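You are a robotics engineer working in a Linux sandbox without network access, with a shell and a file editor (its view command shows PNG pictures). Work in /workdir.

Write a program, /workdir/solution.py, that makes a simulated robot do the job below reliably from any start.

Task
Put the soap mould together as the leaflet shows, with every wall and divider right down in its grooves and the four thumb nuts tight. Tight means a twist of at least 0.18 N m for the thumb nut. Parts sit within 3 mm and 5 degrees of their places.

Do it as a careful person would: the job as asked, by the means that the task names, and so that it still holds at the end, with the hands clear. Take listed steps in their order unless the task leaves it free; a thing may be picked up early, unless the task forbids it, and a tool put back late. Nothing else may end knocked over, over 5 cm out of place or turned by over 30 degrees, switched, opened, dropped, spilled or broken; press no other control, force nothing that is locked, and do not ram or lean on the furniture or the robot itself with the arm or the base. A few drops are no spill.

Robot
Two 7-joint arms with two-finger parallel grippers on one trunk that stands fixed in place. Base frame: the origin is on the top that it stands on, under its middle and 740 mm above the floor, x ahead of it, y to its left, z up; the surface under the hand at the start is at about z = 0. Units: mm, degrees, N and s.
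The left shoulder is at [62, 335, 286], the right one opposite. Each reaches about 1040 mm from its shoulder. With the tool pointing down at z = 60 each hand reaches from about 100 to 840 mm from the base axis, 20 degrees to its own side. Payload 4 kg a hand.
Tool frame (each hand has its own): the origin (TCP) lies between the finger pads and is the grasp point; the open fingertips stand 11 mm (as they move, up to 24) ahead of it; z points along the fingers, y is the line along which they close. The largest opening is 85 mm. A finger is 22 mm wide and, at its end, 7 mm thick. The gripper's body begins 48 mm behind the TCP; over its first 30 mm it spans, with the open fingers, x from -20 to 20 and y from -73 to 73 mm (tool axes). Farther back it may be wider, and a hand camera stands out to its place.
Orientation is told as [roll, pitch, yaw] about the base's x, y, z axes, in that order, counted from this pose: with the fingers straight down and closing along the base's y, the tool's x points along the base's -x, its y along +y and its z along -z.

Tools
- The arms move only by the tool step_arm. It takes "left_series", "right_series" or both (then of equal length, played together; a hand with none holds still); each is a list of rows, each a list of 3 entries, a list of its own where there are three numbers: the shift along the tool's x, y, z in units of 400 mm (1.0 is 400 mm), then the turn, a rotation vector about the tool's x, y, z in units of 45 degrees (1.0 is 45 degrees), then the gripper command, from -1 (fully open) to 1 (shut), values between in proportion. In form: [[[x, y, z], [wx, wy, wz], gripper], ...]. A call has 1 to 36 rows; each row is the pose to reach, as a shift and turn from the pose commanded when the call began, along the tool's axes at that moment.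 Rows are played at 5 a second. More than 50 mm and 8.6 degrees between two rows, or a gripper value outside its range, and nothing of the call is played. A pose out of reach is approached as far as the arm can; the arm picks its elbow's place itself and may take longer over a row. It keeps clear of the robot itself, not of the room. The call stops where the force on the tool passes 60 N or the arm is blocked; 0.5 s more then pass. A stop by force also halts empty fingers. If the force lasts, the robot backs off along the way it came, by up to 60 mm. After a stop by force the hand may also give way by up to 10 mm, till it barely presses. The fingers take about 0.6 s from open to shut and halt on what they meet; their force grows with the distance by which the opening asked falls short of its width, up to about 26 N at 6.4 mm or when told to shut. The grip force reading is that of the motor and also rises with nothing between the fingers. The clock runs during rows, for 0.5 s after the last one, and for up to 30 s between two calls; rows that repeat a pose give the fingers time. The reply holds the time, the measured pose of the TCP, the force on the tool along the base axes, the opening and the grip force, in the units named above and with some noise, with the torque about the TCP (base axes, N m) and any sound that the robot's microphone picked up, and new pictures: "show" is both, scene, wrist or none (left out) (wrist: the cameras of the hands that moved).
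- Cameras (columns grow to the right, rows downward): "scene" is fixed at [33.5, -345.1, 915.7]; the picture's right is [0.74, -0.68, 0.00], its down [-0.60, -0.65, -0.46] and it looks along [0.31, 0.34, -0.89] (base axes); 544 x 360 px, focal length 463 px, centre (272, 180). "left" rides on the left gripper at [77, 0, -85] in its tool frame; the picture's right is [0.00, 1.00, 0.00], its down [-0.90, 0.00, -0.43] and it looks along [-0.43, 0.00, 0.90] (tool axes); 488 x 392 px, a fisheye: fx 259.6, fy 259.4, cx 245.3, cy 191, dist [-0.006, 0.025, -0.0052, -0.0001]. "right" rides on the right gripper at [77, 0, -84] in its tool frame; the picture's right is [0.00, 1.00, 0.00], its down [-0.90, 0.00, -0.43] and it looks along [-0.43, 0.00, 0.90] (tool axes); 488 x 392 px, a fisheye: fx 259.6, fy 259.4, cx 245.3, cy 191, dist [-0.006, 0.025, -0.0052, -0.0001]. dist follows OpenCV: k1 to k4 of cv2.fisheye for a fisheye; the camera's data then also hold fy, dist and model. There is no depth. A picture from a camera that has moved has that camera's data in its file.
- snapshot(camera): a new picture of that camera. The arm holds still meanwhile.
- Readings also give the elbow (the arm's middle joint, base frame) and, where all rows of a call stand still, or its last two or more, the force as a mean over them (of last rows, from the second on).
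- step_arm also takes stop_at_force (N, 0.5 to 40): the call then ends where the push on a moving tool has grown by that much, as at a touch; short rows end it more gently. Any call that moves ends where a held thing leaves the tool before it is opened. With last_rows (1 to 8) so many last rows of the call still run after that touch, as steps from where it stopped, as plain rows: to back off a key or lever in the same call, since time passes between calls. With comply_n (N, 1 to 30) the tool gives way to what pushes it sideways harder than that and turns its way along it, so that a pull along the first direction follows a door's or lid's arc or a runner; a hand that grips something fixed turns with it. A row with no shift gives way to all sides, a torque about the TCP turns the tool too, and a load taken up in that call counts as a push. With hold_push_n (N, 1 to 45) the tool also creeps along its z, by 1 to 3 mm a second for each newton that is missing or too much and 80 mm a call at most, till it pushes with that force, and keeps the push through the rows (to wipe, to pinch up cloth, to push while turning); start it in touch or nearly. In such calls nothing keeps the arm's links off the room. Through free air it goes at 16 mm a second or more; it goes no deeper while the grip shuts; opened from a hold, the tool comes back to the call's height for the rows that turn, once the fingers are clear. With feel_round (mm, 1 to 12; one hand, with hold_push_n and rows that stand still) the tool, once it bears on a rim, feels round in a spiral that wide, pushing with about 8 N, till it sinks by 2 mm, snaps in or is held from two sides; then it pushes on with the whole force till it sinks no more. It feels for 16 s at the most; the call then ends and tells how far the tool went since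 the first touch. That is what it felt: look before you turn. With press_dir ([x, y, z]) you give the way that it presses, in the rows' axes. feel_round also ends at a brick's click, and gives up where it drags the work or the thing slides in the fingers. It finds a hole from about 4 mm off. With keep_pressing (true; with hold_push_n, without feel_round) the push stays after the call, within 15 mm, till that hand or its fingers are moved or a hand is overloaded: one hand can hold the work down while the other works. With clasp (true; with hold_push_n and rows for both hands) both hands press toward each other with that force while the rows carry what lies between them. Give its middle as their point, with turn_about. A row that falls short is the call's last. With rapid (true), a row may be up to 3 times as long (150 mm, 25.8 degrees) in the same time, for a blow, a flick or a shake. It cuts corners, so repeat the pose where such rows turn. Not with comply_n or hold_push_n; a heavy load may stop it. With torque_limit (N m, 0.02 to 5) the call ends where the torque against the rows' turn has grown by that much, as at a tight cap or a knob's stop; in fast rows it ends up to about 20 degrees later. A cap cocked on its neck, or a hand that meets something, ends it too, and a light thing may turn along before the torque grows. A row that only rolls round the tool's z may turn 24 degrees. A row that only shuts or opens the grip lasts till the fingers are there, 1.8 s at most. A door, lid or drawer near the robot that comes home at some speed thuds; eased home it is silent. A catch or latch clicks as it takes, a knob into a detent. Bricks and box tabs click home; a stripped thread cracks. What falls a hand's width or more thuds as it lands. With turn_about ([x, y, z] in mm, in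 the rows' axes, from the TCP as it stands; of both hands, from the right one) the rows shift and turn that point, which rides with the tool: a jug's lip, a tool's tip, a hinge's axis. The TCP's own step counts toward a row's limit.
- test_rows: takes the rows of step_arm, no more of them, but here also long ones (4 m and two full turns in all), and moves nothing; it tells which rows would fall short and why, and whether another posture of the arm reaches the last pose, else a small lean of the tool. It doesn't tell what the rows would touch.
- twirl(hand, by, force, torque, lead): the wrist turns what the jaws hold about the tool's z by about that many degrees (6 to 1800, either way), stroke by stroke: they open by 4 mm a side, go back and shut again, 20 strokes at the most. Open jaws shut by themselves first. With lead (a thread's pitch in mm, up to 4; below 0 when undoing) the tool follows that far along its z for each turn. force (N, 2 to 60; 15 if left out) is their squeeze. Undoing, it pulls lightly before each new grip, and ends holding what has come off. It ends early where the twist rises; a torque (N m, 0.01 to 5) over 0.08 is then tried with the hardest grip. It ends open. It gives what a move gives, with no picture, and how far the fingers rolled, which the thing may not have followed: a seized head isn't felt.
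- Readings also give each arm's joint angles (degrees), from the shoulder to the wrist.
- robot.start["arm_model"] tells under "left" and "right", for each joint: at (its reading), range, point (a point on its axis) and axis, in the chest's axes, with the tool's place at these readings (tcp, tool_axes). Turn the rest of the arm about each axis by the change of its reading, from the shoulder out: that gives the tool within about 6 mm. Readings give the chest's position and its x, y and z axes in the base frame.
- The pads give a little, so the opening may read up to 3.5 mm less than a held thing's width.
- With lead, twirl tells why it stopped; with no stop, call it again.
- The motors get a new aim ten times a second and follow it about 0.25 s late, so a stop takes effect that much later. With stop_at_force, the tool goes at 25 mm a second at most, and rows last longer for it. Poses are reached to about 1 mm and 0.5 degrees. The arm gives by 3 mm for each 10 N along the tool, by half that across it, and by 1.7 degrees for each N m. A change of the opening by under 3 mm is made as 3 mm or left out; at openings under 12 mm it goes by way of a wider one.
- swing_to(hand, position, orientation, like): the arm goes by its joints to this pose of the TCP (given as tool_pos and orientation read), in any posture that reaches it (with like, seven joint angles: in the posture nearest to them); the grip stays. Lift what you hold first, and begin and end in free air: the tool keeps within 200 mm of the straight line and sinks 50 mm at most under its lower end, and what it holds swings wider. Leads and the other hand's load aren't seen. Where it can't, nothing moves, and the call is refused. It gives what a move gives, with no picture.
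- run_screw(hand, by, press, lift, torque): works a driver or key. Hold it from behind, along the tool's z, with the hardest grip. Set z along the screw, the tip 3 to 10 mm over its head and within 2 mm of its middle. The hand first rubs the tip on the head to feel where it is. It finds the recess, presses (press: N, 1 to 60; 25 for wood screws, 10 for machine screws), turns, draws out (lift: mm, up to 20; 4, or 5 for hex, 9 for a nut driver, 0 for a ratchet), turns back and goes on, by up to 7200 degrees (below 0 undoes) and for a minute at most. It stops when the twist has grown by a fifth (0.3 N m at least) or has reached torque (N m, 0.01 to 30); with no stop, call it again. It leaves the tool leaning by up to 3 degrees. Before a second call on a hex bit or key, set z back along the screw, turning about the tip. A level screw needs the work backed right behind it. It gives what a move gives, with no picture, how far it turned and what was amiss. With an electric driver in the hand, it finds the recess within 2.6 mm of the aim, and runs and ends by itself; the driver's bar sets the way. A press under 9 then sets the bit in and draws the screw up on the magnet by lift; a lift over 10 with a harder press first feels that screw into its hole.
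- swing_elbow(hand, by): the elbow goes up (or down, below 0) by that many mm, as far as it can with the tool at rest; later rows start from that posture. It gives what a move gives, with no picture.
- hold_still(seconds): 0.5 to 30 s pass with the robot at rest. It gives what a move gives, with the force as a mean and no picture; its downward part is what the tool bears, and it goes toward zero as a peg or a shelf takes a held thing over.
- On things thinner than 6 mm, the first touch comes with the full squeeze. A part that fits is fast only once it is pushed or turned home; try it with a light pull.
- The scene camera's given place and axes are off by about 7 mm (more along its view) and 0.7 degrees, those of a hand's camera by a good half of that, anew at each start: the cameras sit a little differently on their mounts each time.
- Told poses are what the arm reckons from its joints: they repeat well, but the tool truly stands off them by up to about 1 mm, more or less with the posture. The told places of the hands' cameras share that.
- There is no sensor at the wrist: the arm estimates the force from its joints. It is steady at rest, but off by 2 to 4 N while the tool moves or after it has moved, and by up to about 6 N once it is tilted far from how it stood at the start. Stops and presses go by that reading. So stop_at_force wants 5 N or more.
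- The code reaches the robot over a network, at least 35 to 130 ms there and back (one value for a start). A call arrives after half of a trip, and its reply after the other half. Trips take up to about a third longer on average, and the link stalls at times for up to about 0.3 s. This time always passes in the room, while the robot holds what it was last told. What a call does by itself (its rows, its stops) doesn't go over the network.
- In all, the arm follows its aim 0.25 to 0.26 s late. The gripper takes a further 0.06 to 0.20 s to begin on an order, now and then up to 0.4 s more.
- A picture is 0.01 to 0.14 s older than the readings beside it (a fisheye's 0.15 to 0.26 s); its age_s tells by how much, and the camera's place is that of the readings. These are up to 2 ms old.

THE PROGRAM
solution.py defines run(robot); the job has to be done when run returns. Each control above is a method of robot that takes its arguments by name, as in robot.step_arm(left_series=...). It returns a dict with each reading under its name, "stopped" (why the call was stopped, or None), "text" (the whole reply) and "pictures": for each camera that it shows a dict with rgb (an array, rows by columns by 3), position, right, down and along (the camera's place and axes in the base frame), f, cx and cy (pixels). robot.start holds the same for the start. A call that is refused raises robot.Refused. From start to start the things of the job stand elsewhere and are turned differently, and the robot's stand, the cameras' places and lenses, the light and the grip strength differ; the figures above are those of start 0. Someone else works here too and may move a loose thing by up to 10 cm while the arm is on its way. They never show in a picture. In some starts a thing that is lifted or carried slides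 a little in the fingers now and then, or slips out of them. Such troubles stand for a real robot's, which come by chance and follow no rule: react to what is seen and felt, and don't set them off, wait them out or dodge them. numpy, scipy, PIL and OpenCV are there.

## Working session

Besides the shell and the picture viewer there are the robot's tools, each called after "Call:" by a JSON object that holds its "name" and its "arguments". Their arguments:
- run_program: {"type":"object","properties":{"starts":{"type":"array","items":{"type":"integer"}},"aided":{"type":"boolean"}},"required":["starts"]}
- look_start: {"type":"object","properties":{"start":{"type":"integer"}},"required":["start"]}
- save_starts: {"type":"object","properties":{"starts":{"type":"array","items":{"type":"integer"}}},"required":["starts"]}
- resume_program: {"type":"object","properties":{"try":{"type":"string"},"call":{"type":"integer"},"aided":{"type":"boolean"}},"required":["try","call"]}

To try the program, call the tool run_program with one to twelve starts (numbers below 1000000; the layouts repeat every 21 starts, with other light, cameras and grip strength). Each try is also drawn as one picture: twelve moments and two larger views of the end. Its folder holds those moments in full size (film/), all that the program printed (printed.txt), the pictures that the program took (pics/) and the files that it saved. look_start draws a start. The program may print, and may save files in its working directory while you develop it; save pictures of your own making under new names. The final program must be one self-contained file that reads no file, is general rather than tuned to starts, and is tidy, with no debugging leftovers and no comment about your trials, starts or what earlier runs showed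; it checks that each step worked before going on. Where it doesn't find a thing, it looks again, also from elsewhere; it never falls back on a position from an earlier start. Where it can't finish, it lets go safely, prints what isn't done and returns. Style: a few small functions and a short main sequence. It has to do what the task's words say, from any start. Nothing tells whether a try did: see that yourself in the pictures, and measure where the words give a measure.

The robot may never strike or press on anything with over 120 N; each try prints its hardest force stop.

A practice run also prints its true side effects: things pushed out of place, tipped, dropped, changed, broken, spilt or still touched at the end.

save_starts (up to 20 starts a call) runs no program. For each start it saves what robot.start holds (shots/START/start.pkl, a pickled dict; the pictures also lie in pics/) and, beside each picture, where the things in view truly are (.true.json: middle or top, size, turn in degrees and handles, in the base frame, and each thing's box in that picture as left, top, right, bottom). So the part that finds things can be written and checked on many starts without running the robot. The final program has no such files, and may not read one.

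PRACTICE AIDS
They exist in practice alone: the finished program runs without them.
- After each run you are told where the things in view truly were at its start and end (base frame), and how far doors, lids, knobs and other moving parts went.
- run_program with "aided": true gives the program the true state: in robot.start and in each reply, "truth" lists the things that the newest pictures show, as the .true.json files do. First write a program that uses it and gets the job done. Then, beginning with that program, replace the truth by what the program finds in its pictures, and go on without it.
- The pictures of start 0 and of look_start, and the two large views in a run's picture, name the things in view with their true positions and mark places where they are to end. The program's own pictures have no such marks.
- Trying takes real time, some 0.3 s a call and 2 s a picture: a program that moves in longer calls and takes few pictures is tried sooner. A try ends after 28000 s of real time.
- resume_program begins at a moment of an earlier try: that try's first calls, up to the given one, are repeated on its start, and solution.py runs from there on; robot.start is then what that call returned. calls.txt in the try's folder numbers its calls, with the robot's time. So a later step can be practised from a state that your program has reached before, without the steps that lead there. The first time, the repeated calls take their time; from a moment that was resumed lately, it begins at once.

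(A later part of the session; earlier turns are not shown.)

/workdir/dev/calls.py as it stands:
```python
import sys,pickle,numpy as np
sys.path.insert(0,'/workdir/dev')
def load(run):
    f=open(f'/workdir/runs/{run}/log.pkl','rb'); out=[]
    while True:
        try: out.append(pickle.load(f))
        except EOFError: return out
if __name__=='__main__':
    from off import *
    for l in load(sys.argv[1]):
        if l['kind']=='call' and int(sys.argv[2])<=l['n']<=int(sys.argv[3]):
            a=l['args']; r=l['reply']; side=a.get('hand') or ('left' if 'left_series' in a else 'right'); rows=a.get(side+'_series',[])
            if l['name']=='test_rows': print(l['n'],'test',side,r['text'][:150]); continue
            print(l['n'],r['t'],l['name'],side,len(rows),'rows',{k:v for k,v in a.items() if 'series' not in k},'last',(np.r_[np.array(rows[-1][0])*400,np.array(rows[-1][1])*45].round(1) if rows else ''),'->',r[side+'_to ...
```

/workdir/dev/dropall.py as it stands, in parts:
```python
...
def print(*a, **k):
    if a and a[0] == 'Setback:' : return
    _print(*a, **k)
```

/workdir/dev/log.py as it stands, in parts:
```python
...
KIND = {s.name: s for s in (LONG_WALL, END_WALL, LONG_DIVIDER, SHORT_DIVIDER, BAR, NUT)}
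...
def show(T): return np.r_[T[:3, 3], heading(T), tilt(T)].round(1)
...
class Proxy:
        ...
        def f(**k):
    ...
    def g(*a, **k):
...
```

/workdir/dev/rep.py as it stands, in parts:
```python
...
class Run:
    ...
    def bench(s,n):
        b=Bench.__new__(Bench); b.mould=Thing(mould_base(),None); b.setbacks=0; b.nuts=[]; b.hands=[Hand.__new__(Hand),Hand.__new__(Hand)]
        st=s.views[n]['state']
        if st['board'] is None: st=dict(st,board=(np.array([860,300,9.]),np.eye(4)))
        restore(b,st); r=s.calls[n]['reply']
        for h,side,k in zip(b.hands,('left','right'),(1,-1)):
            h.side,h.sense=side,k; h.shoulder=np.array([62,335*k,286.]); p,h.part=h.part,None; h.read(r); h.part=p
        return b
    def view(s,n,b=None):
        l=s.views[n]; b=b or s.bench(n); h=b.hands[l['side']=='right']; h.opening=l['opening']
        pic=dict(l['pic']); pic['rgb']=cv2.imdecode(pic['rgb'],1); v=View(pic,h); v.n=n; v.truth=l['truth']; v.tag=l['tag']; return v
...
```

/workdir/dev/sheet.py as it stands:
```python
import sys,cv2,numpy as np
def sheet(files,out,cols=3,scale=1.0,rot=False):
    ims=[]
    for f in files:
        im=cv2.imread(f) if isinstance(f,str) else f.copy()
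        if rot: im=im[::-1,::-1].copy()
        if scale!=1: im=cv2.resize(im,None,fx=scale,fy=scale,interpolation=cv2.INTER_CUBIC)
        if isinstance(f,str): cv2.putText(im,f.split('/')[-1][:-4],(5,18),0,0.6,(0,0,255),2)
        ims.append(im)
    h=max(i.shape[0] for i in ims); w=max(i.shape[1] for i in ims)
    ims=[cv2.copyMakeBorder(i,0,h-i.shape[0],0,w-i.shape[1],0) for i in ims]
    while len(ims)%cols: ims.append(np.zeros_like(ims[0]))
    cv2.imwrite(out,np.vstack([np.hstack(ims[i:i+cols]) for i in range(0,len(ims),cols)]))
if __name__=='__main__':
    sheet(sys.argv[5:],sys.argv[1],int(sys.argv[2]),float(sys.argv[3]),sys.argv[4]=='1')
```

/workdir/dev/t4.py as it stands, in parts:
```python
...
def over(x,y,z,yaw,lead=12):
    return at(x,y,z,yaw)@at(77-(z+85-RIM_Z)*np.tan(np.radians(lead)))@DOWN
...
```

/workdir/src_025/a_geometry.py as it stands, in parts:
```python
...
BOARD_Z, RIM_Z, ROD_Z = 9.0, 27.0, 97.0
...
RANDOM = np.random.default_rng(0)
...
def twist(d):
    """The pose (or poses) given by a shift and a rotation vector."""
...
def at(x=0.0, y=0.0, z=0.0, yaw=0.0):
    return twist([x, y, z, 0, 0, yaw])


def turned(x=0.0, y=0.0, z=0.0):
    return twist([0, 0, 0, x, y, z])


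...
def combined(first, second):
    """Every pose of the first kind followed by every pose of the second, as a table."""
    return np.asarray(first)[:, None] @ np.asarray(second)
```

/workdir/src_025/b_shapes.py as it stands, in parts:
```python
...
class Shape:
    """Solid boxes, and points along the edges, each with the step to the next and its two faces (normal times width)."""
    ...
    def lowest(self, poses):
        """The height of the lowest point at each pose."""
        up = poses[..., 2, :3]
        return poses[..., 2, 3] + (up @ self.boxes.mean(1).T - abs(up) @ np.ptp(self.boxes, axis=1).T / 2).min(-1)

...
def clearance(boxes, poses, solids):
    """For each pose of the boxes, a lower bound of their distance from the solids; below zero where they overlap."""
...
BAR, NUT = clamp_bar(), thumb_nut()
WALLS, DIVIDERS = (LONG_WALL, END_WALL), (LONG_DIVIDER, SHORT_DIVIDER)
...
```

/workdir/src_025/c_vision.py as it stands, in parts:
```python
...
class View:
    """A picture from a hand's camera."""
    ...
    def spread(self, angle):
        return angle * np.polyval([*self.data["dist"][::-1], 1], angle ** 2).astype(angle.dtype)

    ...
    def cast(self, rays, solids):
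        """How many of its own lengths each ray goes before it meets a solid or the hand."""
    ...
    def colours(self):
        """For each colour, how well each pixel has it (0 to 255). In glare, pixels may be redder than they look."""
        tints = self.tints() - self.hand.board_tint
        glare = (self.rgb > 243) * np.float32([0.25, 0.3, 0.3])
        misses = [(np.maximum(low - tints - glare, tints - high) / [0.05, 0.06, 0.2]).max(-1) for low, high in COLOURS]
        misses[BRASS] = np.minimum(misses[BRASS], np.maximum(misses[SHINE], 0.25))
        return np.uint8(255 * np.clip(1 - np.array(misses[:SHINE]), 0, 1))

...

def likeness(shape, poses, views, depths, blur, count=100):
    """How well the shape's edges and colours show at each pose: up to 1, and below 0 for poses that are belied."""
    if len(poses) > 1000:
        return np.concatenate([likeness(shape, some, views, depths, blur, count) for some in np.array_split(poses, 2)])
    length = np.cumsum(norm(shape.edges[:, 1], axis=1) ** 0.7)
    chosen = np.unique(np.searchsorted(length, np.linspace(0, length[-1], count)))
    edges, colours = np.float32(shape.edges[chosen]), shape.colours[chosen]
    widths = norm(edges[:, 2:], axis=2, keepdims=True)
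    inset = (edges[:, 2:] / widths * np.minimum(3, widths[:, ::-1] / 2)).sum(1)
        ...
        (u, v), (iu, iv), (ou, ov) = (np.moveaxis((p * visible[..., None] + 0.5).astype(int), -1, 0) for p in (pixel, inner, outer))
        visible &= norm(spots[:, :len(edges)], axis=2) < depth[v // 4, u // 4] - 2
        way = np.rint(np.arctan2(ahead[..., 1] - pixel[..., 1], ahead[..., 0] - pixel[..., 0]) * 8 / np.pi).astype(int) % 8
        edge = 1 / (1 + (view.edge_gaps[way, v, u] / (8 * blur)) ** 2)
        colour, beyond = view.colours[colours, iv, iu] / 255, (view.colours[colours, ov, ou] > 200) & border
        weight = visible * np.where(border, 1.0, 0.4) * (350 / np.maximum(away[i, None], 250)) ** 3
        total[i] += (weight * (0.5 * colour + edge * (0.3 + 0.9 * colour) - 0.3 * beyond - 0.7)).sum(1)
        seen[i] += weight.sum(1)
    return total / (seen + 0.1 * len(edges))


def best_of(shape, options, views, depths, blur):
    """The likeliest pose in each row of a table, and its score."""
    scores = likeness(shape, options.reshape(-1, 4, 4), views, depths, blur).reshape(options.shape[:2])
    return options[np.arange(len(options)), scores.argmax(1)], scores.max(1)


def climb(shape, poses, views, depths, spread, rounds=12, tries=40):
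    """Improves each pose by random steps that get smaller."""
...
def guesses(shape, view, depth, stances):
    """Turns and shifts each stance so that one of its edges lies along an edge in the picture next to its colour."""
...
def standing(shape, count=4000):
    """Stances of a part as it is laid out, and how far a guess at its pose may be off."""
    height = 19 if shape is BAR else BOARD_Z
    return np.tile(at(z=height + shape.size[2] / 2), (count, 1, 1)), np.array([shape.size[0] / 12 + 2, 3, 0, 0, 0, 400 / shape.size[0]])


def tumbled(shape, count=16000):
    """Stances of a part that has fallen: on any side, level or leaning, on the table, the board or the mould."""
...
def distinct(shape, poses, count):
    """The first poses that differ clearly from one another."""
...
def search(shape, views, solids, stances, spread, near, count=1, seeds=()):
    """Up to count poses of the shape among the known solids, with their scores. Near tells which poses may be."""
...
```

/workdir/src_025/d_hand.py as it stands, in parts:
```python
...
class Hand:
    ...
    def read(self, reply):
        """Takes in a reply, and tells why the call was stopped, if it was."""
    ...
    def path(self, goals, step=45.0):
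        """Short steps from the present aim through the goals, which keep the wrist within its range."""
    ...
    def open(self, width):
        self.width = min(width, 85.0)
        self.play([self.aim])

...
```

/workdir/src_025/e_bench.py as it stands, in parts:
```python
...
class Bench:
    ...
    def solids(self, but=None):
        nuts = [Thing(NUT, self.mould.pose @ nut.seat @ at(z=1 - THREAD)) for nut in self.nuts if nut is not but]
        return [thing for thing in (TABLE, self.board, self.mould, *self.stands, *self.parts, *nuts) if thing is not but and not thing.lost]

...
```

```bash
cd /workdir && cat > dev/bench.py <<'E'
"""bench.py [indices]: find_again on the logged drops."""
import os; os.environ['OMP_NUM_THREADS']=os.environ['OPENBLAS_NUM_THREADS']='1'
exec(open('/workdir/dev/rep.py').read())
cv2.setNumThreads(1)
from multiprocessing import Pool
CASES=pickle.load(open('/workdir/dev/dropcases.pkl','rb'))
def case(i):
    c=CASES[i]; r=Run.__new__(Run); k=len(c['ns']); r.views=dict(zip(c['ns'],c['log'][:k])); r.calls=dict(zip(c['ns'],c['log'][k:]))
    b=r.bench(c['ns'][-1]); b.parts=[p for p in b.parts if not p.lost]
    return c,b,[r.view(n) for n in c['ns']],KIND[c['shape']]
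def one(a):
    global RANDOM
    i,seed=a; RANDOM=np.random.default_rng(seed)
    c,b,vs,shape=case(i); t=time.process_time()
    T,s=FIND(b,shape,vs)
    e=norm(T[:3,3]-c['truth']['centre'])
    return i,e,s,T,time.process_time()-t
def FIND(b,shape,vs):
    return max([f for st in (standing(shape),tumbled(shape)) for f in search(shape,vs,b.solids(),*st,b.covers)]+[(np.eye(4),-9)],key=lambda f:f[1])
if os.path.exists('/tmp/over.py'): exec(open('/tmp/over.py').read())
if __name__=='__main__':
    idx=[int(a) for a in sys.argv[2:]] or range(len(CASES)); seeds=int(sys.argv[1])
    with Pool(2) as p: res=p.map(one,[(i,s) for i in idx for s in range(seeds)],1)
    for i in idx:
        rs=[r for r in res if r[0]==i]; c=CASES[i]
        print(i,c['run'][-3:],c['shape'],c['truth']['centre'],c['truth']['tilt'],'|',*['%s%.0f(%.2f)'%('' if r[1]<12 else '!!',r[1],r[2])+('' if r[1]<12 else str(show(r[3]).round().astype(int))) for r in rs])
    print('good',sum(r[1]<12 and r[2]>.1 for r in res),'false',sum(r[1]>=12 and r[2]>.1 for r in res),'of',len(res),'cpu %.1f'%np.mean([r[4] for r in res]))
E
rm -f /tmp/over.py; time python3 dev/bench.py 2
```

```text
0 153 long wall [377.0, 269.0, 34.0] 90 | !!158(0.58)[520 216  76  90  14] !!231(0.69)[528  95  44 -73 165]
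1 153 end wall [451.0, -123.0, 34.0] 0 | 0(0.56) 1(0.57)
2 153 short divider [375.0, 337.0, 30.0] 0 | 2(0.59) 2(0.59)
3 153 short divider [327.0, -137.0, 30.0] 0 | 1(0.65) 1(0.67)
4 153 clamp bar [378.0, -164.0, 15.0] 0 | 1(0.80) 0(0.80)
5 153 clamp bar [385.0, -46.0, 15.0] 0 | 1(0.84) 1(0.84)
6 154 end wall [396.0, 217.0, 75.0] 22 | !!124(0.42)[ 496  151  106 -177  178] !!116(0.42)[496 161  95 -41 179]
7 154 long divider [381.0, 173.0, 56.0] 92 | 3(0.53) 1(0.54)
8 154 short divider [398.0, 21.0, 71.0] 22 | 8(0.24) 2(0.52)
9 154 clamp bar [373.0, -195.0, 27.0] 0 | 1(0.62) 1(0.64)
10 155 long wall [301.0, 211.0, 69.0] 9 | !!235(0.50)[471  50  59 -89  19] !!213(0.61)[473  87  57  92  20]
11 155 end wall [396.0, 131.0, 95.0] 90 | !!64(0.34)[446 118  57 -39 175] !!57(0.36)[453 133  98 145 169]
12 155 long divider [358.0, 165.0, 73.0] 15 | 3(0.32) 2(0.17)
13 155 short divider [372.0, 199.0, 93.0] 56 | !!90(-0.77)[320 211  21 169  77] !!68(-0.28)[360 177  30 -90   0]
14 156 end wall [435.0, -52.0, 15.0] 90 | 1(0.67) 1(0.71)
15 156 clamp bar [387.0, -49.0, 15.0] 0 | 1(0.81) 1(0.80)
16 157 end wall [391.0, -77.0, 34.0] 0 | 1(0.50) 2(0.48)
17 157 end wall [390.0, 115.0, 95.0] 90 | !!64(0.42)[450 136  93 -91  13] !!79(0.42)[458 106  55 -90  11]
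18 157 long divider [335.0, 329.0, 11.0] 90 | 0(0.80) 1(0.81)
19 157 short divider [315.0, 421.0, 42.0] 0 | 1(0.61) 1(0.62)
20 157 short divider [395.0, -133.0, 30.0] 0 | 1(0.58) 1(0.59)
21 157 clamp bar [325.0, -98.0, 15.0] 0 | 1(0.79) 1(0.79)
22 158 long wall [351.0, 278.0, 55.0] 77 | !!234(0.16)[162 414  28  92  63] !!149(0.27)[460 191 106  95  97]
23 159 long wall [360.0, 219.0, 52.0] 0 | !!222(0.69)[ 520   67   78 -103  165] !!205(0.71)[ 518   92   85 -131  164]
24 159 end wall [334.0, -40.0, 34.0] 0 | !!239(0.61)[494 131  81 141 159] !!242(0.53)[498 135  68 -91  20]
25 159 long divider [387.0, 199.0, 61.0] 99 | 1(0.77) 3(0.63)
26 159 short divider [356.0, -42.0, 30.0] 0 | 3(0.54) 3(0.53)
27 159 clamp bar [382.0, -39.0, 15.0] 0 | 2(0.72) 1(0.73)
28 160 long wall [379.0, 292.0, 26.0] 63 | 1(0.48) 1(0.63)
29 160 long wall [379.0, 370.0, 34.0] 0 | !!312(0.56)[521  98  88 -14 166] !!336(0.47)[519  71  98 -93 169]
30 160 long wall [353.0, 211.0, 52.0] 0 | 1(0.51) 1(0.54)
31 160 long divider [432.0, 312.0, 20.0] 63 | 2(0.67) 2(0.65)
32 160 short divider [390.0, 302.0, 11.0] 90 | 1(0.78) 1(0.80)
33 160 clamp bar [380.0, -37.0, 15.0] 0 | 2(0.82) 2(0.81)
34 150 short divider [330.0, -30.0, 11.0] 90 | 1(0.83) 1(0.85)
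35 145 short divider [448.0, -199.0, 30.0] 0 | 1(0.64) 1(0.65)
36 145 short divider [328.0, -90.0, 11.0] 90 | 2(0.83) 1(0.85)
37 115 clamp bar [309.0, -315.0, 25.0] 0 | 1(0.64) 1(0.63)
38 118 clamp bar [358.0, -375.0, 6.0] 0 | 1(0.70) 1(0.70)
good 58 false 18 of 78 cpu 3.3
real	2m9.472s
user	4m15.860s
sys	0m1.123s
```

```bash
cd /workdir && cat > /tmp/over.py <<'E'
OPT=dict(kv.split('=') for kv in os.environ.get('O','').split(',') if kv)
o=lambda k,d: float(OPT.get(k,d))
def depths_(self, solids, plain=False):
    grid = np.stack(np.meshgrid(np.arange(1.5, self.rgb.shape[1], 4), np.arange(1.5, self.rgb.shape[0], 4)), -1)
    rays=self.rays(grid)
    depth=self.cast(rays.reshape(-1, 3), solids).reshape(grid.shape[:2])
    if plain:
        depth=np.where(abs(cv2.Laplacian(rays[...,2]*depth.clip(0,2000),-1))>o('lap',3),0,depth)
    return depth
View.depths=depths_

def tumbled(shape, count=int(o('n',30000))):
    leaning, reach = RANDOM.random(count) < 0.6, 400 / shape.size[0]
    roll = RANDOM.choice([0, 90, -90, 180], count) + leaning * RANDOM.uniform(-45, 45, count)
    steep = np.degrees(np.arcsin(min(1, 120 / shape.size[0])))
    pitch = np.choose(RANDOM.choice(3, count, p=[.25,.65,.1]), [0, RANDOM.uniform(-steep, steep, count), 90 * (shape.size[0] < 150)]) * leaning * (shape is not NUT)
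    stances = twist(np.outer(pitch, np.eye(6)[4])) @ twist(np.outer(roll, np.eye(6)[3]))
    floors = [0, BOARD_Z, BOARD_Z, BOARD_Z, 20, RIM_Z, RIM_Z, 50, 71]
    stances[:, 2, 3] = RANDOM.choice(floors, count) - shape.lowest(stances)
    return stances, np.array([shape.size[0] / 12 + 2, 4, 4, 12, reach, reach])

def afloat(shape, poses, solids):
    half = np.array([[(0, -0.5, -0.5), (0.5, 0.5, 0.5)]]) * shape.size
    gaps=[np.array([clearance(half, at(z=-sink) @ poses @ turn, solids) for sink in (0,10)]) for turn in (np.eye(4), turned(z=180))]
    return sum(g[1] > np.minimum(g[0],0) - 2 for g in gaps)

def search(shape, views, solids, stances, spread, near, count=1, seeds=()):
    def possible(poses, depth):
        new = [(shape, T) for T, _ in found]
        return near(poses) & (clearance(shape.boxes[:1], poses, solids + new) > -depth) & (clearance(np.zeros((1, 2, 3)), poses, alike + new) > 4)
    def without(parts):
        return [np.where(cv2.erode(view.depths(parts), None) > 1e6, depth, 0) for view, depth in zip(views, depths)]
    fallen=spread[2]>0
    alike = [(shape, T @ slot) for solid, T in solids for member, slot in solid.members if member is shape]
    found, depths = [], [view.depths(solids, o('plain',1) and fallen and shape in WALLS) for view in views]
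    depths = without(alike)
    slides = [at(x=share * shape.size[0]) for share in np.linspace(-0.5, 0.5, 81)]
    poses = np.concatenate([guesses(shape, view, depth, part) for view, depth, part in zip(views, depths, np.array_split(stances, len(views)))])
    poses = np.array([*seeds, *poses[near(poses)]]).reshape(-1, 4, 4)
    poses = poses[np.argsort(-likeness(shape, poses, views, depths, 4, 40))[:int(o('top',1600)) * count]]
    while len(found) < count and len(poses := poses[possible(poses, 6)]):
        if fallen and o('sup',.2):
            poses=poses[np.argsort(afloat(shape,poses,solids)==2,kind='stable')]
        best, scores = climb(shape, np.array([*seeds, *distinct(shape, poses, int(o('k',40)) if fallen else 12)]), views, depths, spread, 6)
        if fallen:
            best=best[np.argsort(o('sup',.2)*afloat(shape,best,solids)+~possible(best,6)-scores)[:12]]
        best, _ = best_of(shape, combined(best, slides), views, depths, 2.5)
        best, scores = climb(shape, best, views, depths, np.r_[4, spread[1:]], 10)
        scores -= ~possible(best, 3) + fallen*o('sup',.2)*afloat(shape,best,solids)
        found.append((best[scores.argmax()], scores.max()))
        depths = without([(shape, found[-1][0])])
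    return found
E
H="0 6 8 10 11 12 13 17 22 23 24 29"; time python3 dev/bench.py 2 $H;  O=plain=0 python3 dev/bench.py 2 $H
```

```text
0 153 long wall [377.0, 269.0, 34.0] 90 | 1(0.51) 0(0.50)
6 154 end wall [396.0, 217.0, 75.0] 22 | !!116(0.66)[497 163  57  90   2] !!115(0.68)[497 165  60  90   4]
8 154 short divider [398.0, 21.0, 71.0] 22 | 2(0.54) 1(0.54)
10 155 long wall [301.0, 211.0, 69.0] 9 | !!208(0.49)[470  90  60 153 158] !!218(0.47)[ 464   66   80 -154  148]
11 155 end wall [396.0, 131.0, 95.0] 90 | !!519(0.26)[161 586   8 180  81] !!41(0.21)[435 121 100 -90   6]
12 155 long divider [358.0, 165.0, 73.0] 15 | 2(0.34) 2(0.49)
13 155 short divider [372.0, 199.0, 93.0] 56 | !!109(-0.94)[289 167  30 -94   0] !!68(-0.28)[360 177  30 -90   0]
17 157 end wall [390.0, 115.0, 95.0] 90 | !!344(0.08)[ 321 -217   33    0    3] !!91(-0.01)[469 117  51  90   4]
22 158 long wall [351.0, 278.0, 55.0] 77 | !!166(0.15)[473 165  58  85   2] 1(0.48)
23 159 long wall [360.0, 219.0, 52.0] 0 | 1(0.59) 1(0.58)
24 159 end wall [334.0, -40.0, 34.0] 0 | !!141(0.34)[463  14  50  -7   1] !!242(0.30)[517 116  55 -90  22]
29 160 long wall [379.0, 370.0, 34.0] 0 | 2(0.44) 2(0.45)
good 11 false 9 of 24 cpu 4.4
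0 153 long wall [377.0, 269.0, 34.0] 90 | 1(0.47) 2(0.46)
6 154 end wall [396.0, 217.0, 75.0] 22 | !!130(0.36)[502 145  53 -90  12] !!153(0.37)[500 105  59  91   8]
8 154 short divider [398.0, 21.0, 71.0] 22 | 2(0.54) 1(0.54)
10 155 long wall [301.0, 211.0, 69.0] 9 | !!420(0.32)[ 118  584    4 -179   96] !!180(0.50)[ 469  147   70 -174  157]
11 155 end wall [396.0, 131.0, 95.0] 90 | !!80(0.37)[460 107  53 -90  10] !!78(0.39)[460 110  55 -90  10]
12 155 long divider [358.0, 165.0, 73.0] 15 | 2(0.34) 2(0.49)
13 155 short divider [372.0, 199.0, 93.0] 56 | !!109(-0.94)[289 167  30 -94   0] !!68(-0.28)[360 177  30 -90   0]
17 157 end wall [390.0, 115.0, 95.0] 90 | !!97(0.39)[458 171  54 -90  11] !!75(0.33)[453 108  54  90  24]
22 158 long wall [351.0, 278.0, 55.0] 77 | 2(0.39) !!241(0.21)[328 517  38 180  29]
23 159 long wall [360.0, 219.0, 52.0] 0 | 1(0.58) 1(0.56)
24 159 end wall [334.0, -40.0, 34.0] 0 | !!233(0.64)[486 122 103 -90  15] !!224(0.63)[486 110 103 -90  14]
29 160 long wall [379.0, 370.0, 34.0] 0 | 2(0.44) 2(0.44)
good 11 false 11 of 24 cpu 4.5
real	0m53.729s
user	1m45.358s
sys	0m0.547s
```

```bash
cd /workdir && cat > /tmp/d2.py <<'E'
__name__='x'
exec(open('/workdir/dev/bench.py').read())
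rows=[]
for i in map(int,sys.argv[1:]):
    c,b,vs,shape=case(i); ims=[]
    for v in vs:
        im=v.rgb[:260,:,::-1].copy(); m=v.colours[shape.colour][:260]
        ims.append(np.vstack([im,cv2.cvtColor(m,cv2.COLOR_GRAY2BGR)]))
    rows.append(np.hstack(ims))
cv2.imwrite('/workdir/v/t.png',cv2.resize(np.vstack(rows),None,fx=.8,fy=.8,interpolation=cv2.INTER_AREA))
E
python3 /tmp/d2.py 24 6 10
```

```text
(no output)
```

View /workdir/v/t.png

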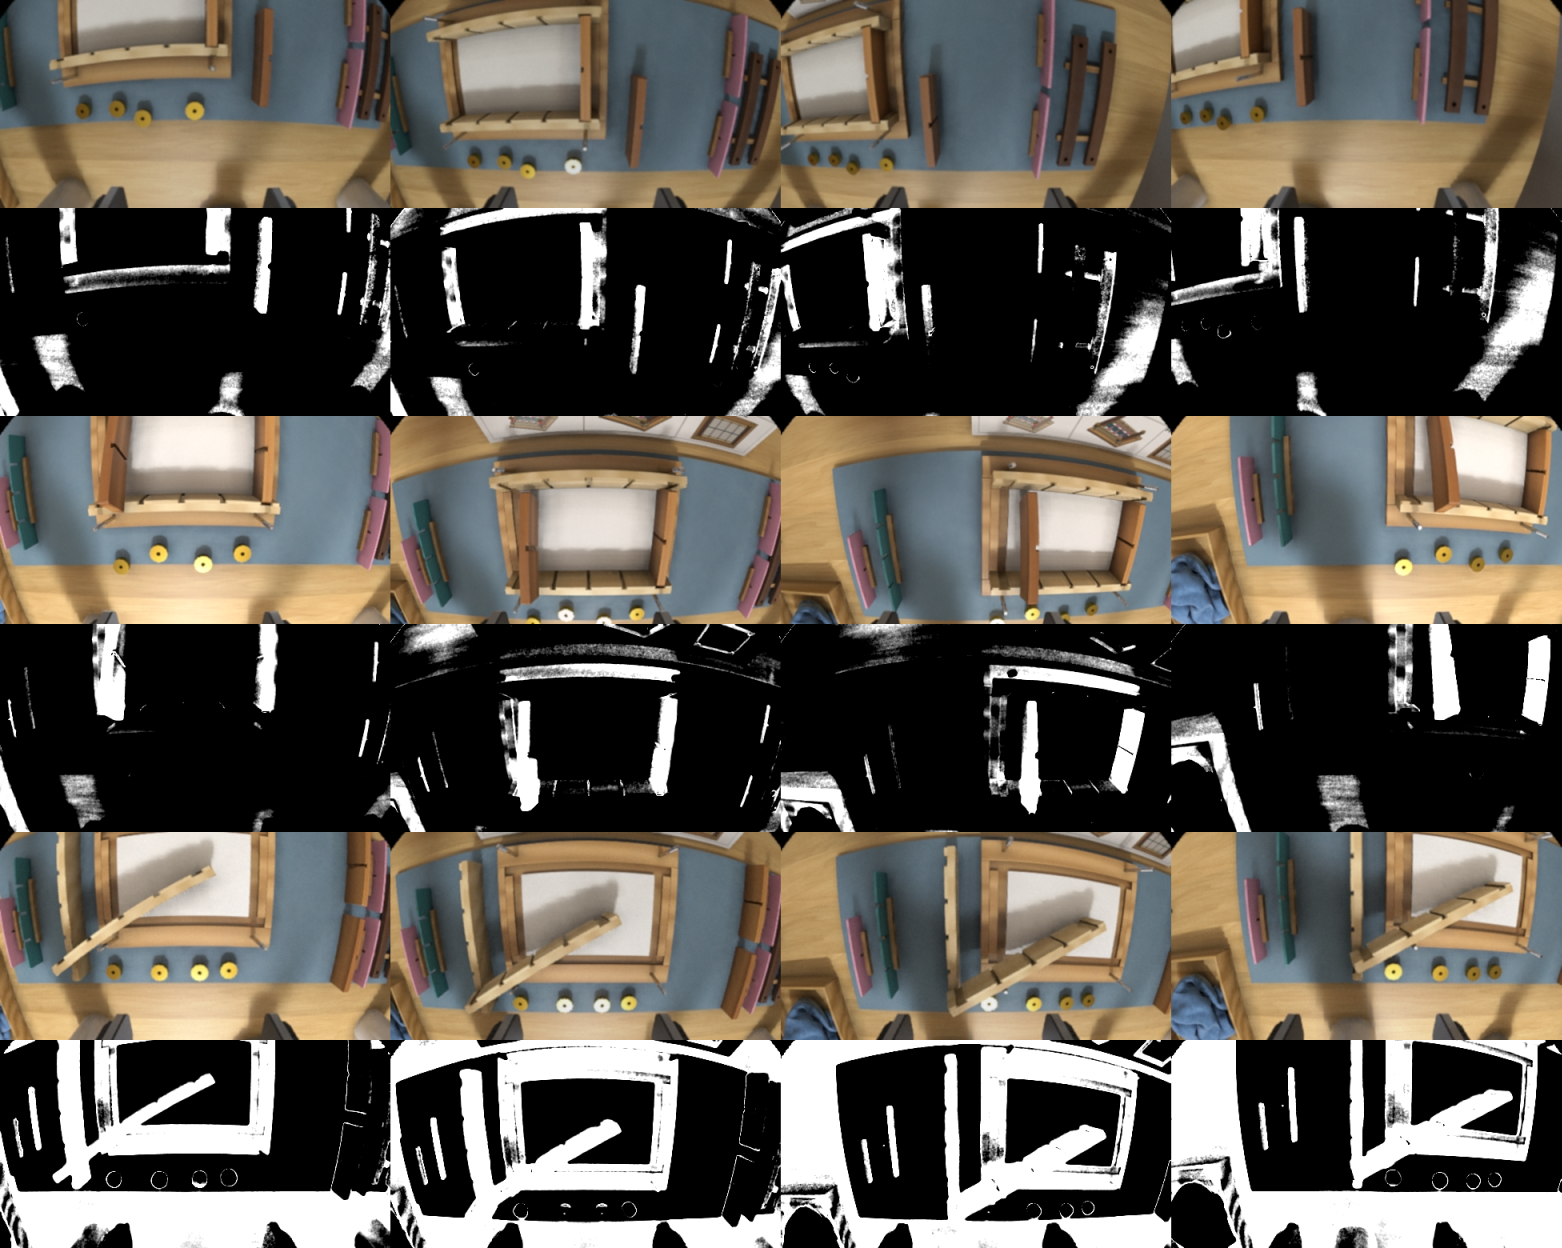

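```bash
cd /workdir && cat >> /tmp/over.py <<'E'
import inspect as _i
_s=open('/workdir/src/c_vision.py').read(); _s=_s[_s.index('def likeness'):_s.index('def best_of')]
exec(_s.replace("return total / (seen + 0.1 * len(edges))","return (total - o('c',0.1) * len(edges)) / (seen + o('prior',1) * len(edges))"))
E
H="0 6 8 10 11 12 13 17 22 23 24 29"; time python3 dev/bench.py 2 $H;  O=plain=0 python3 dev/bench.py 2 $H; O=c=0.25,prior=1 python3 dev/bench.py 2 $H
```

```text
0 153 long wall [377.0, 269.0, 34.0] 90 | 1(0.29) 0(0.30)
6 154 end wall [396.0, 217.0, 75.0] 22 | !!118(0.37)[497 160  58 144 177] !!117(0.37)[497 160  58 156 178]
8 154 short divider [398.0, 21.0, 71.0] 22 | 2(0.42) 1(0.42)
10 155 long wall [301.0, 211.0, 69.0] 9 | !!190(0.01)[468 119  69 165 156] !!254(-0.01)[  63  292   34 -177    0]
11 155 end wall [396.0, 131.0, 95.0] 90 | !!69(0.04)[453 128  56  90   4] !!43(0.12)[436 149  98 -90   6]
12 155 long divider [358.0, 165.0, 73.0] 15 | 1(0.27) 3(0.24)
13 155 short divider [372.0, 199.0, 93.0] 56 | !!107(-1.09)[291 168  30 -93   0] !!105(-1.10)[288 192  30 -88   0]
17 157 end wall [390.0, 115.0, 95.0] 90 | !!72(-0.06)[ 450  110   57 -145  177] !!78(-0.06)[450 145  56  90   5]
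22 158 long wall [351.0, 278.0, 55.0] 77 | 2(0.25) 1(0.34)
23 159 long wall [360.0, 219.0, 52.0] 0 | 1(0.39) 2(0.38)
24 159 end wall [334.0, -40.0, 34.0] 0 | 0(0.16) 1(0.16)
29 160 long wall [379.0, 370.0, 34.0] 0 | 2(0.30) 2(0.31)
good 14 false 3 of 24 cpu 4.5
0 153 long wall [377.0, 269.0, 34.0] 90 | 1(0.30) 0(0.29)
6 154 end wall [396.0, 217.0, 75.0] 22 | !!130(0.22)[502 144  52 -90  12] !!143(0.23)[504 124  57 -89   7]
8 154 short divider [398.0, 21.0, 71.0] 22 | 2(0.42) 1(0.42)
10 155 long wall [301.0, 211.0, 69.0] 9 | !!193(0.12)[185 362  36  92 156] 1(0.28)
11 155 end wall [396.0, 131.0, 95.0] 90 | !!78(0.22)[460 110  55  62 170] !!77(0.23)[460 111  57 120 170]
12 155 long divider [358.0, 165.0, 73.0] 15 | 1(0.27) 3(0.24)
13 155 short divider [372.0, 199.0, 93.0] 56 | !!107(-1.09)[291 168  30 -93   0] !!105(-1.10)[288 192  30 -88   0]
17 157 end wall [390.0, 115.0, 95.0] 90 | !!78(0.28)[457 107  57 -90  11] !!75(0.21)[452 107  54  90  24]
22 158 long wall [351.0, 278.0, 55.0] 77 | 1(0.34) 2(0.29)
23 159 long wall [360.0, 219.0, 52.0] 0 | 0(0.39) 0(0.40)
24 159 end wall [334.0, -40.0, 34.0] 0 | !!239(0.24)[497 132  68 -89  25] !!232(0.35)[487 122 100 -90  14]
29 160 long wall [379.0, 370.0, 34.0] 0 | 2(0.31) 2(0.32)
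good 13 false 9 of 24 cpu 4.5
0 153 long wall [377.0, 269.0, 34.0] 90 | 0(0.24) 1(0.23)
6 154 end wall [396.0, 217.0, 75.0] 22 | !!117(0.32)[497 161  59 137 177] !!115(0.34)[497 164  59  90   2]
8 154 short divider [398.0, 21.0, 71.0] 22 | 1(0.39) 1(0.40)
10 155 long wall [301.0, 211.0, 69.0] 9 | 3(0.36) 6(-0.05)
11 155 end wall [396.0, 131.0, 95.0] 90 | !!45(0.05)[436 153  99  88 174] !!77(-0.02)[452 169  59  90   4]
12 155 long divider [358.0, 165.0, 73.0] 15 | 1(0.24) 2(0.23)
13 155 short divider [372.0, 199.0, 93.0] 56 | 2(0.27) 2(0.24)
17 157 end wall [390.0, 115.0, 95.0] 90 | !!72(-0.15)[457 116  68  90  50] !!78(-0.12)[450 146  56  90   4]
22 158 long wall [351.0, 278.0, 55.0] 77 | 2(0.21) 1(0.29)
23 159 long wall [360.0, 219.0, 52.0] 0 | 2(0.33) 2(0.33)
24 159 end wall [334.0, -40.0, 34.0] 0 | 0(0.11) 1(0.11)
29 160 long wall [379.0, 370.0, 34.0] 0 | 3(0.26) 2(0.28)
good 17 false 2 of 24 cpu 4.7
real	0m54.878s
user	1m47.611s
sys	0m0.572s
```

```bash
cd /workdir && python3 - <<'E'
s=open('/tmp/over.py').read()
s=s.replace("""    found, depths = [], [view.depths(solids, o('plain',1) and fallen and shape in WALLS) for view in views]
""","""    found, depths = [], [view.depths(solids, o('plain',2)==1 and fallen and shape in WALLS) for view in views]
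    if o('plain',2)==2 and shape in WALLS and fallen:
        back=[solids[1],(Shape('liner',boxes=solids[2].shape.boxes[1:2]),solids[2].pose)]
        depths=[d*cv2.erode(np.uint8(v.depths(back)<d+.5),np.ones((int(o('er',2)),)*2)) for v,d in zip(views,[d.clip(0,5000) for d in depths])]
""")
open('/tmp/over.py','w').write(s)
E
H="0 6 10 11 17 22 23 24 29 14 28 30"; time python3 dev/bench.py 2 $H;  O=c=0.2,prior=0.5 python3 dev/bench.py 2 $H; O=c=0.2,prior=0.5,er=3,n=60000,k=60 python3 dev/bench.py 2 $H
```

```text
0 153 long wall [377.0, 269.0, 34.0] 90 | 0(0.28) 1(0.27)
6 154 end wall [396.0, 217.0, 75.0] 22 | !!123(0.43)[504 164  53 -90   6] !!135(0.44)[504 138  57 -90   7]
10 155 long wall [301.0, 211.0, 69.0] 9 | 2(0.42) !!106(0.09)[388 269  53  75 178]
11 155 end wall [396.0, 131.0, 95.0] 90 | !!77(0.28)[ 459  106   59 -104  170] !!80(0.32)[460 156  54 -89  10]
17 157 end wall [390.0, 115.0, 95.0] 90 | !!390(-0.07)[ 301 -262   50   -3  130] !!383(-0.08)[ 306 -253   34   -3   84]
22 158 long wall [351.0, 278.0, 55.0] 77 | 2(0.31) 2(0.32)
23 159 long wall [360.0, 219.0, 52.0] 0 | 0(0.37) 0(0.37)
24 159 end wall [334.0, -40.0, 34.0] 0 | 0(0.14) 1(0.15)
29 160 long wall [379.0, 370.0, 34.0] 0 | 2(0.31) !!145(0.38)[234 382  39  95 159]
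14 156 end wall [435.0, -52.0, 15.0] 90 | 1(0.44) 0(0.42)
28 160 long wall [379.0, 292.0, 26.0] 63 | 2(0.43) 1(0.46)
30 160 long wall [353.0, 211.0, 52.0] 0 | 2(0.40) 2(0.39)
good 16 false 5 of 24 cpu 5.0
0 153 long wall [377.0, 269.0, 34.0] 90 | 0(0.30) 0(0.30)
6 154 end wall [396.0, 217.0, 75.0] 22 | !!123(0.49)[504 164  53 -90   6] !!135(0.50)[504 138  59 -90   8]
10 155 long wall [301.0, 211.0, 69.0] 9 | 2(0.46) !!103(-0.02)[385 269  53   0   1]
11 155 end wall [396.0, 131.0, 95.0] 90 | !!82(0.35)[460 105  52 -90  10] !!78(0.35)[460 114  54 -90  10]
17 157 end wall [390.0, 115.0, 95.0] 90 | 1(-0.24) !!47(-0.26)[429 139 103  22   6]
22 158 long wall [351.0, 278.0, 55.0] 77 | 2(0.29) 2(0.34)
23 159 long wall [360.0, 219.0, 52.0] 0 | 0(0.41) 1(0.41)
24 159 end wall [334.0, -40.0, 34.0] 0 | 0(0.14) 0(0.13)
29 160 long wall [379.0, 370.0, 34.0] 0 | !!167(0.30)[213 382  32  91  70] 2(0.33)
14 156 end wall [435.0, -52.0, 15.0] 90 | 0(0.47) 1(0.46)
28 160 long wall [379.0, 292.0, 26.0] 63 | 1(0.50) 1(0.52)
30 160 long wall [353.0, 211.0, 52.0] 0 | 0(0.44) 2(0.43)
good 16 false 5 of 24 cpu 5.3
0 153 long wall [377.0, 269.0, 34.0] 90 | 1(0.31) 0(0.29)
6 154 end wall [396.0, 217.0, 75.0] 22 | !!79(0.01)[471 226  98   6  18] 11(0.17)
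10 155 long wall [301.0, 211.0, 69.0] 9 | 1(0.43) 1(0.47)
11 155 end wall [396.0, 131.0, 95.0] 90 | 1(-0.22) 1(-0.21)
17 157 end wall [390.0, 115.0, 95.0] 90 | !!47(-0.21)[436 123  98  -7  17] !!49(-0.19)[ 426  131  124 -169   53]
22 158 long wall [351.0, 278.0, 55.0] 77 | 2(0.32) 2(0.31)
23 159 long wall [360.0, 219.0, 52.0] 0 | 2(0.40) 2(0.41)
24 159 end wall [334.0, -40.0, 34.0] 0 | 0(0.15) 0(0.15)
29 160 long wall [379.0, 370.0, 34.0] 0 | 2(0.33) 2(0.33)
14 156 end wall [435.0, -52.0, 15.0] 90 | 1(0.48) 1(0.46)
28 160 long wall [379.0, 292.0, 26.0] 63 | 1(0.51) 1(0.52)
30 160 long wall [353.0, 211.0, 52.0] 0 | 0(0.44) 1(0.44)
good 19 false 0 of 24 cpu 6.8
real	1m0.582s
user	1m59.260s
sys	0m0.531s
```

```bash
cd /workdir && ls && ls dev src && wc -l src/* && cat dev/build.py
```

```text
dev
pics
runs
shots
solution.py
src
src_015
src_016
src_019
src_021
src_022
src_025
start0
v
dev:
bench.py
build.py
cal0.py
cal1.py
cal13.pkl
cal5.pkl
calls.py
col1.py
dg.sh
drop.py
dropall.py
dropcases.pkl
fake.py
geo.py
hand1.py
hand2.py
log.py
look1.py
mini.py
mkbench.py
mkres.py
nuts.py
nutset.pkl
off.py
p1.py
probe_twirl.py
puts.py
reach1.py
reach2.py
rep.py
res.py
rl.py
s1.py
s2.py
s3.py
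s4.py
s5.py
s6.py
s7.py
s8.py
sheet.py
short.py
showlog.py
sv.py
t1.py
t2.py
t3.py
t4.py
thead.py
trace.py

src:
a_geometry.py
b_shapes.py
c_vision.py
d_hand.py
e_bench.py
f_plan.py
g_steps.py
   77 src/a_geometry.py
  190 src/b_shapes.py
  312 src/c_vision.py
  143 src/d_hand.py
  200 src/e_bench.py
  167 src/f_plan.py
  351 src/g_steps.py
 1440 total
import glob,sys
parts=[open(f).read().strip('\n') for f in sorted(glob.glob('/workdir/src/[a-z]_*.py'))]
parts+=[open('/workdir/dev/'+f).read() for f in sys.argv[1:]]
open('/workdir/solution.py','w').write('\n\n\n'.join(parts)+'\n')
```

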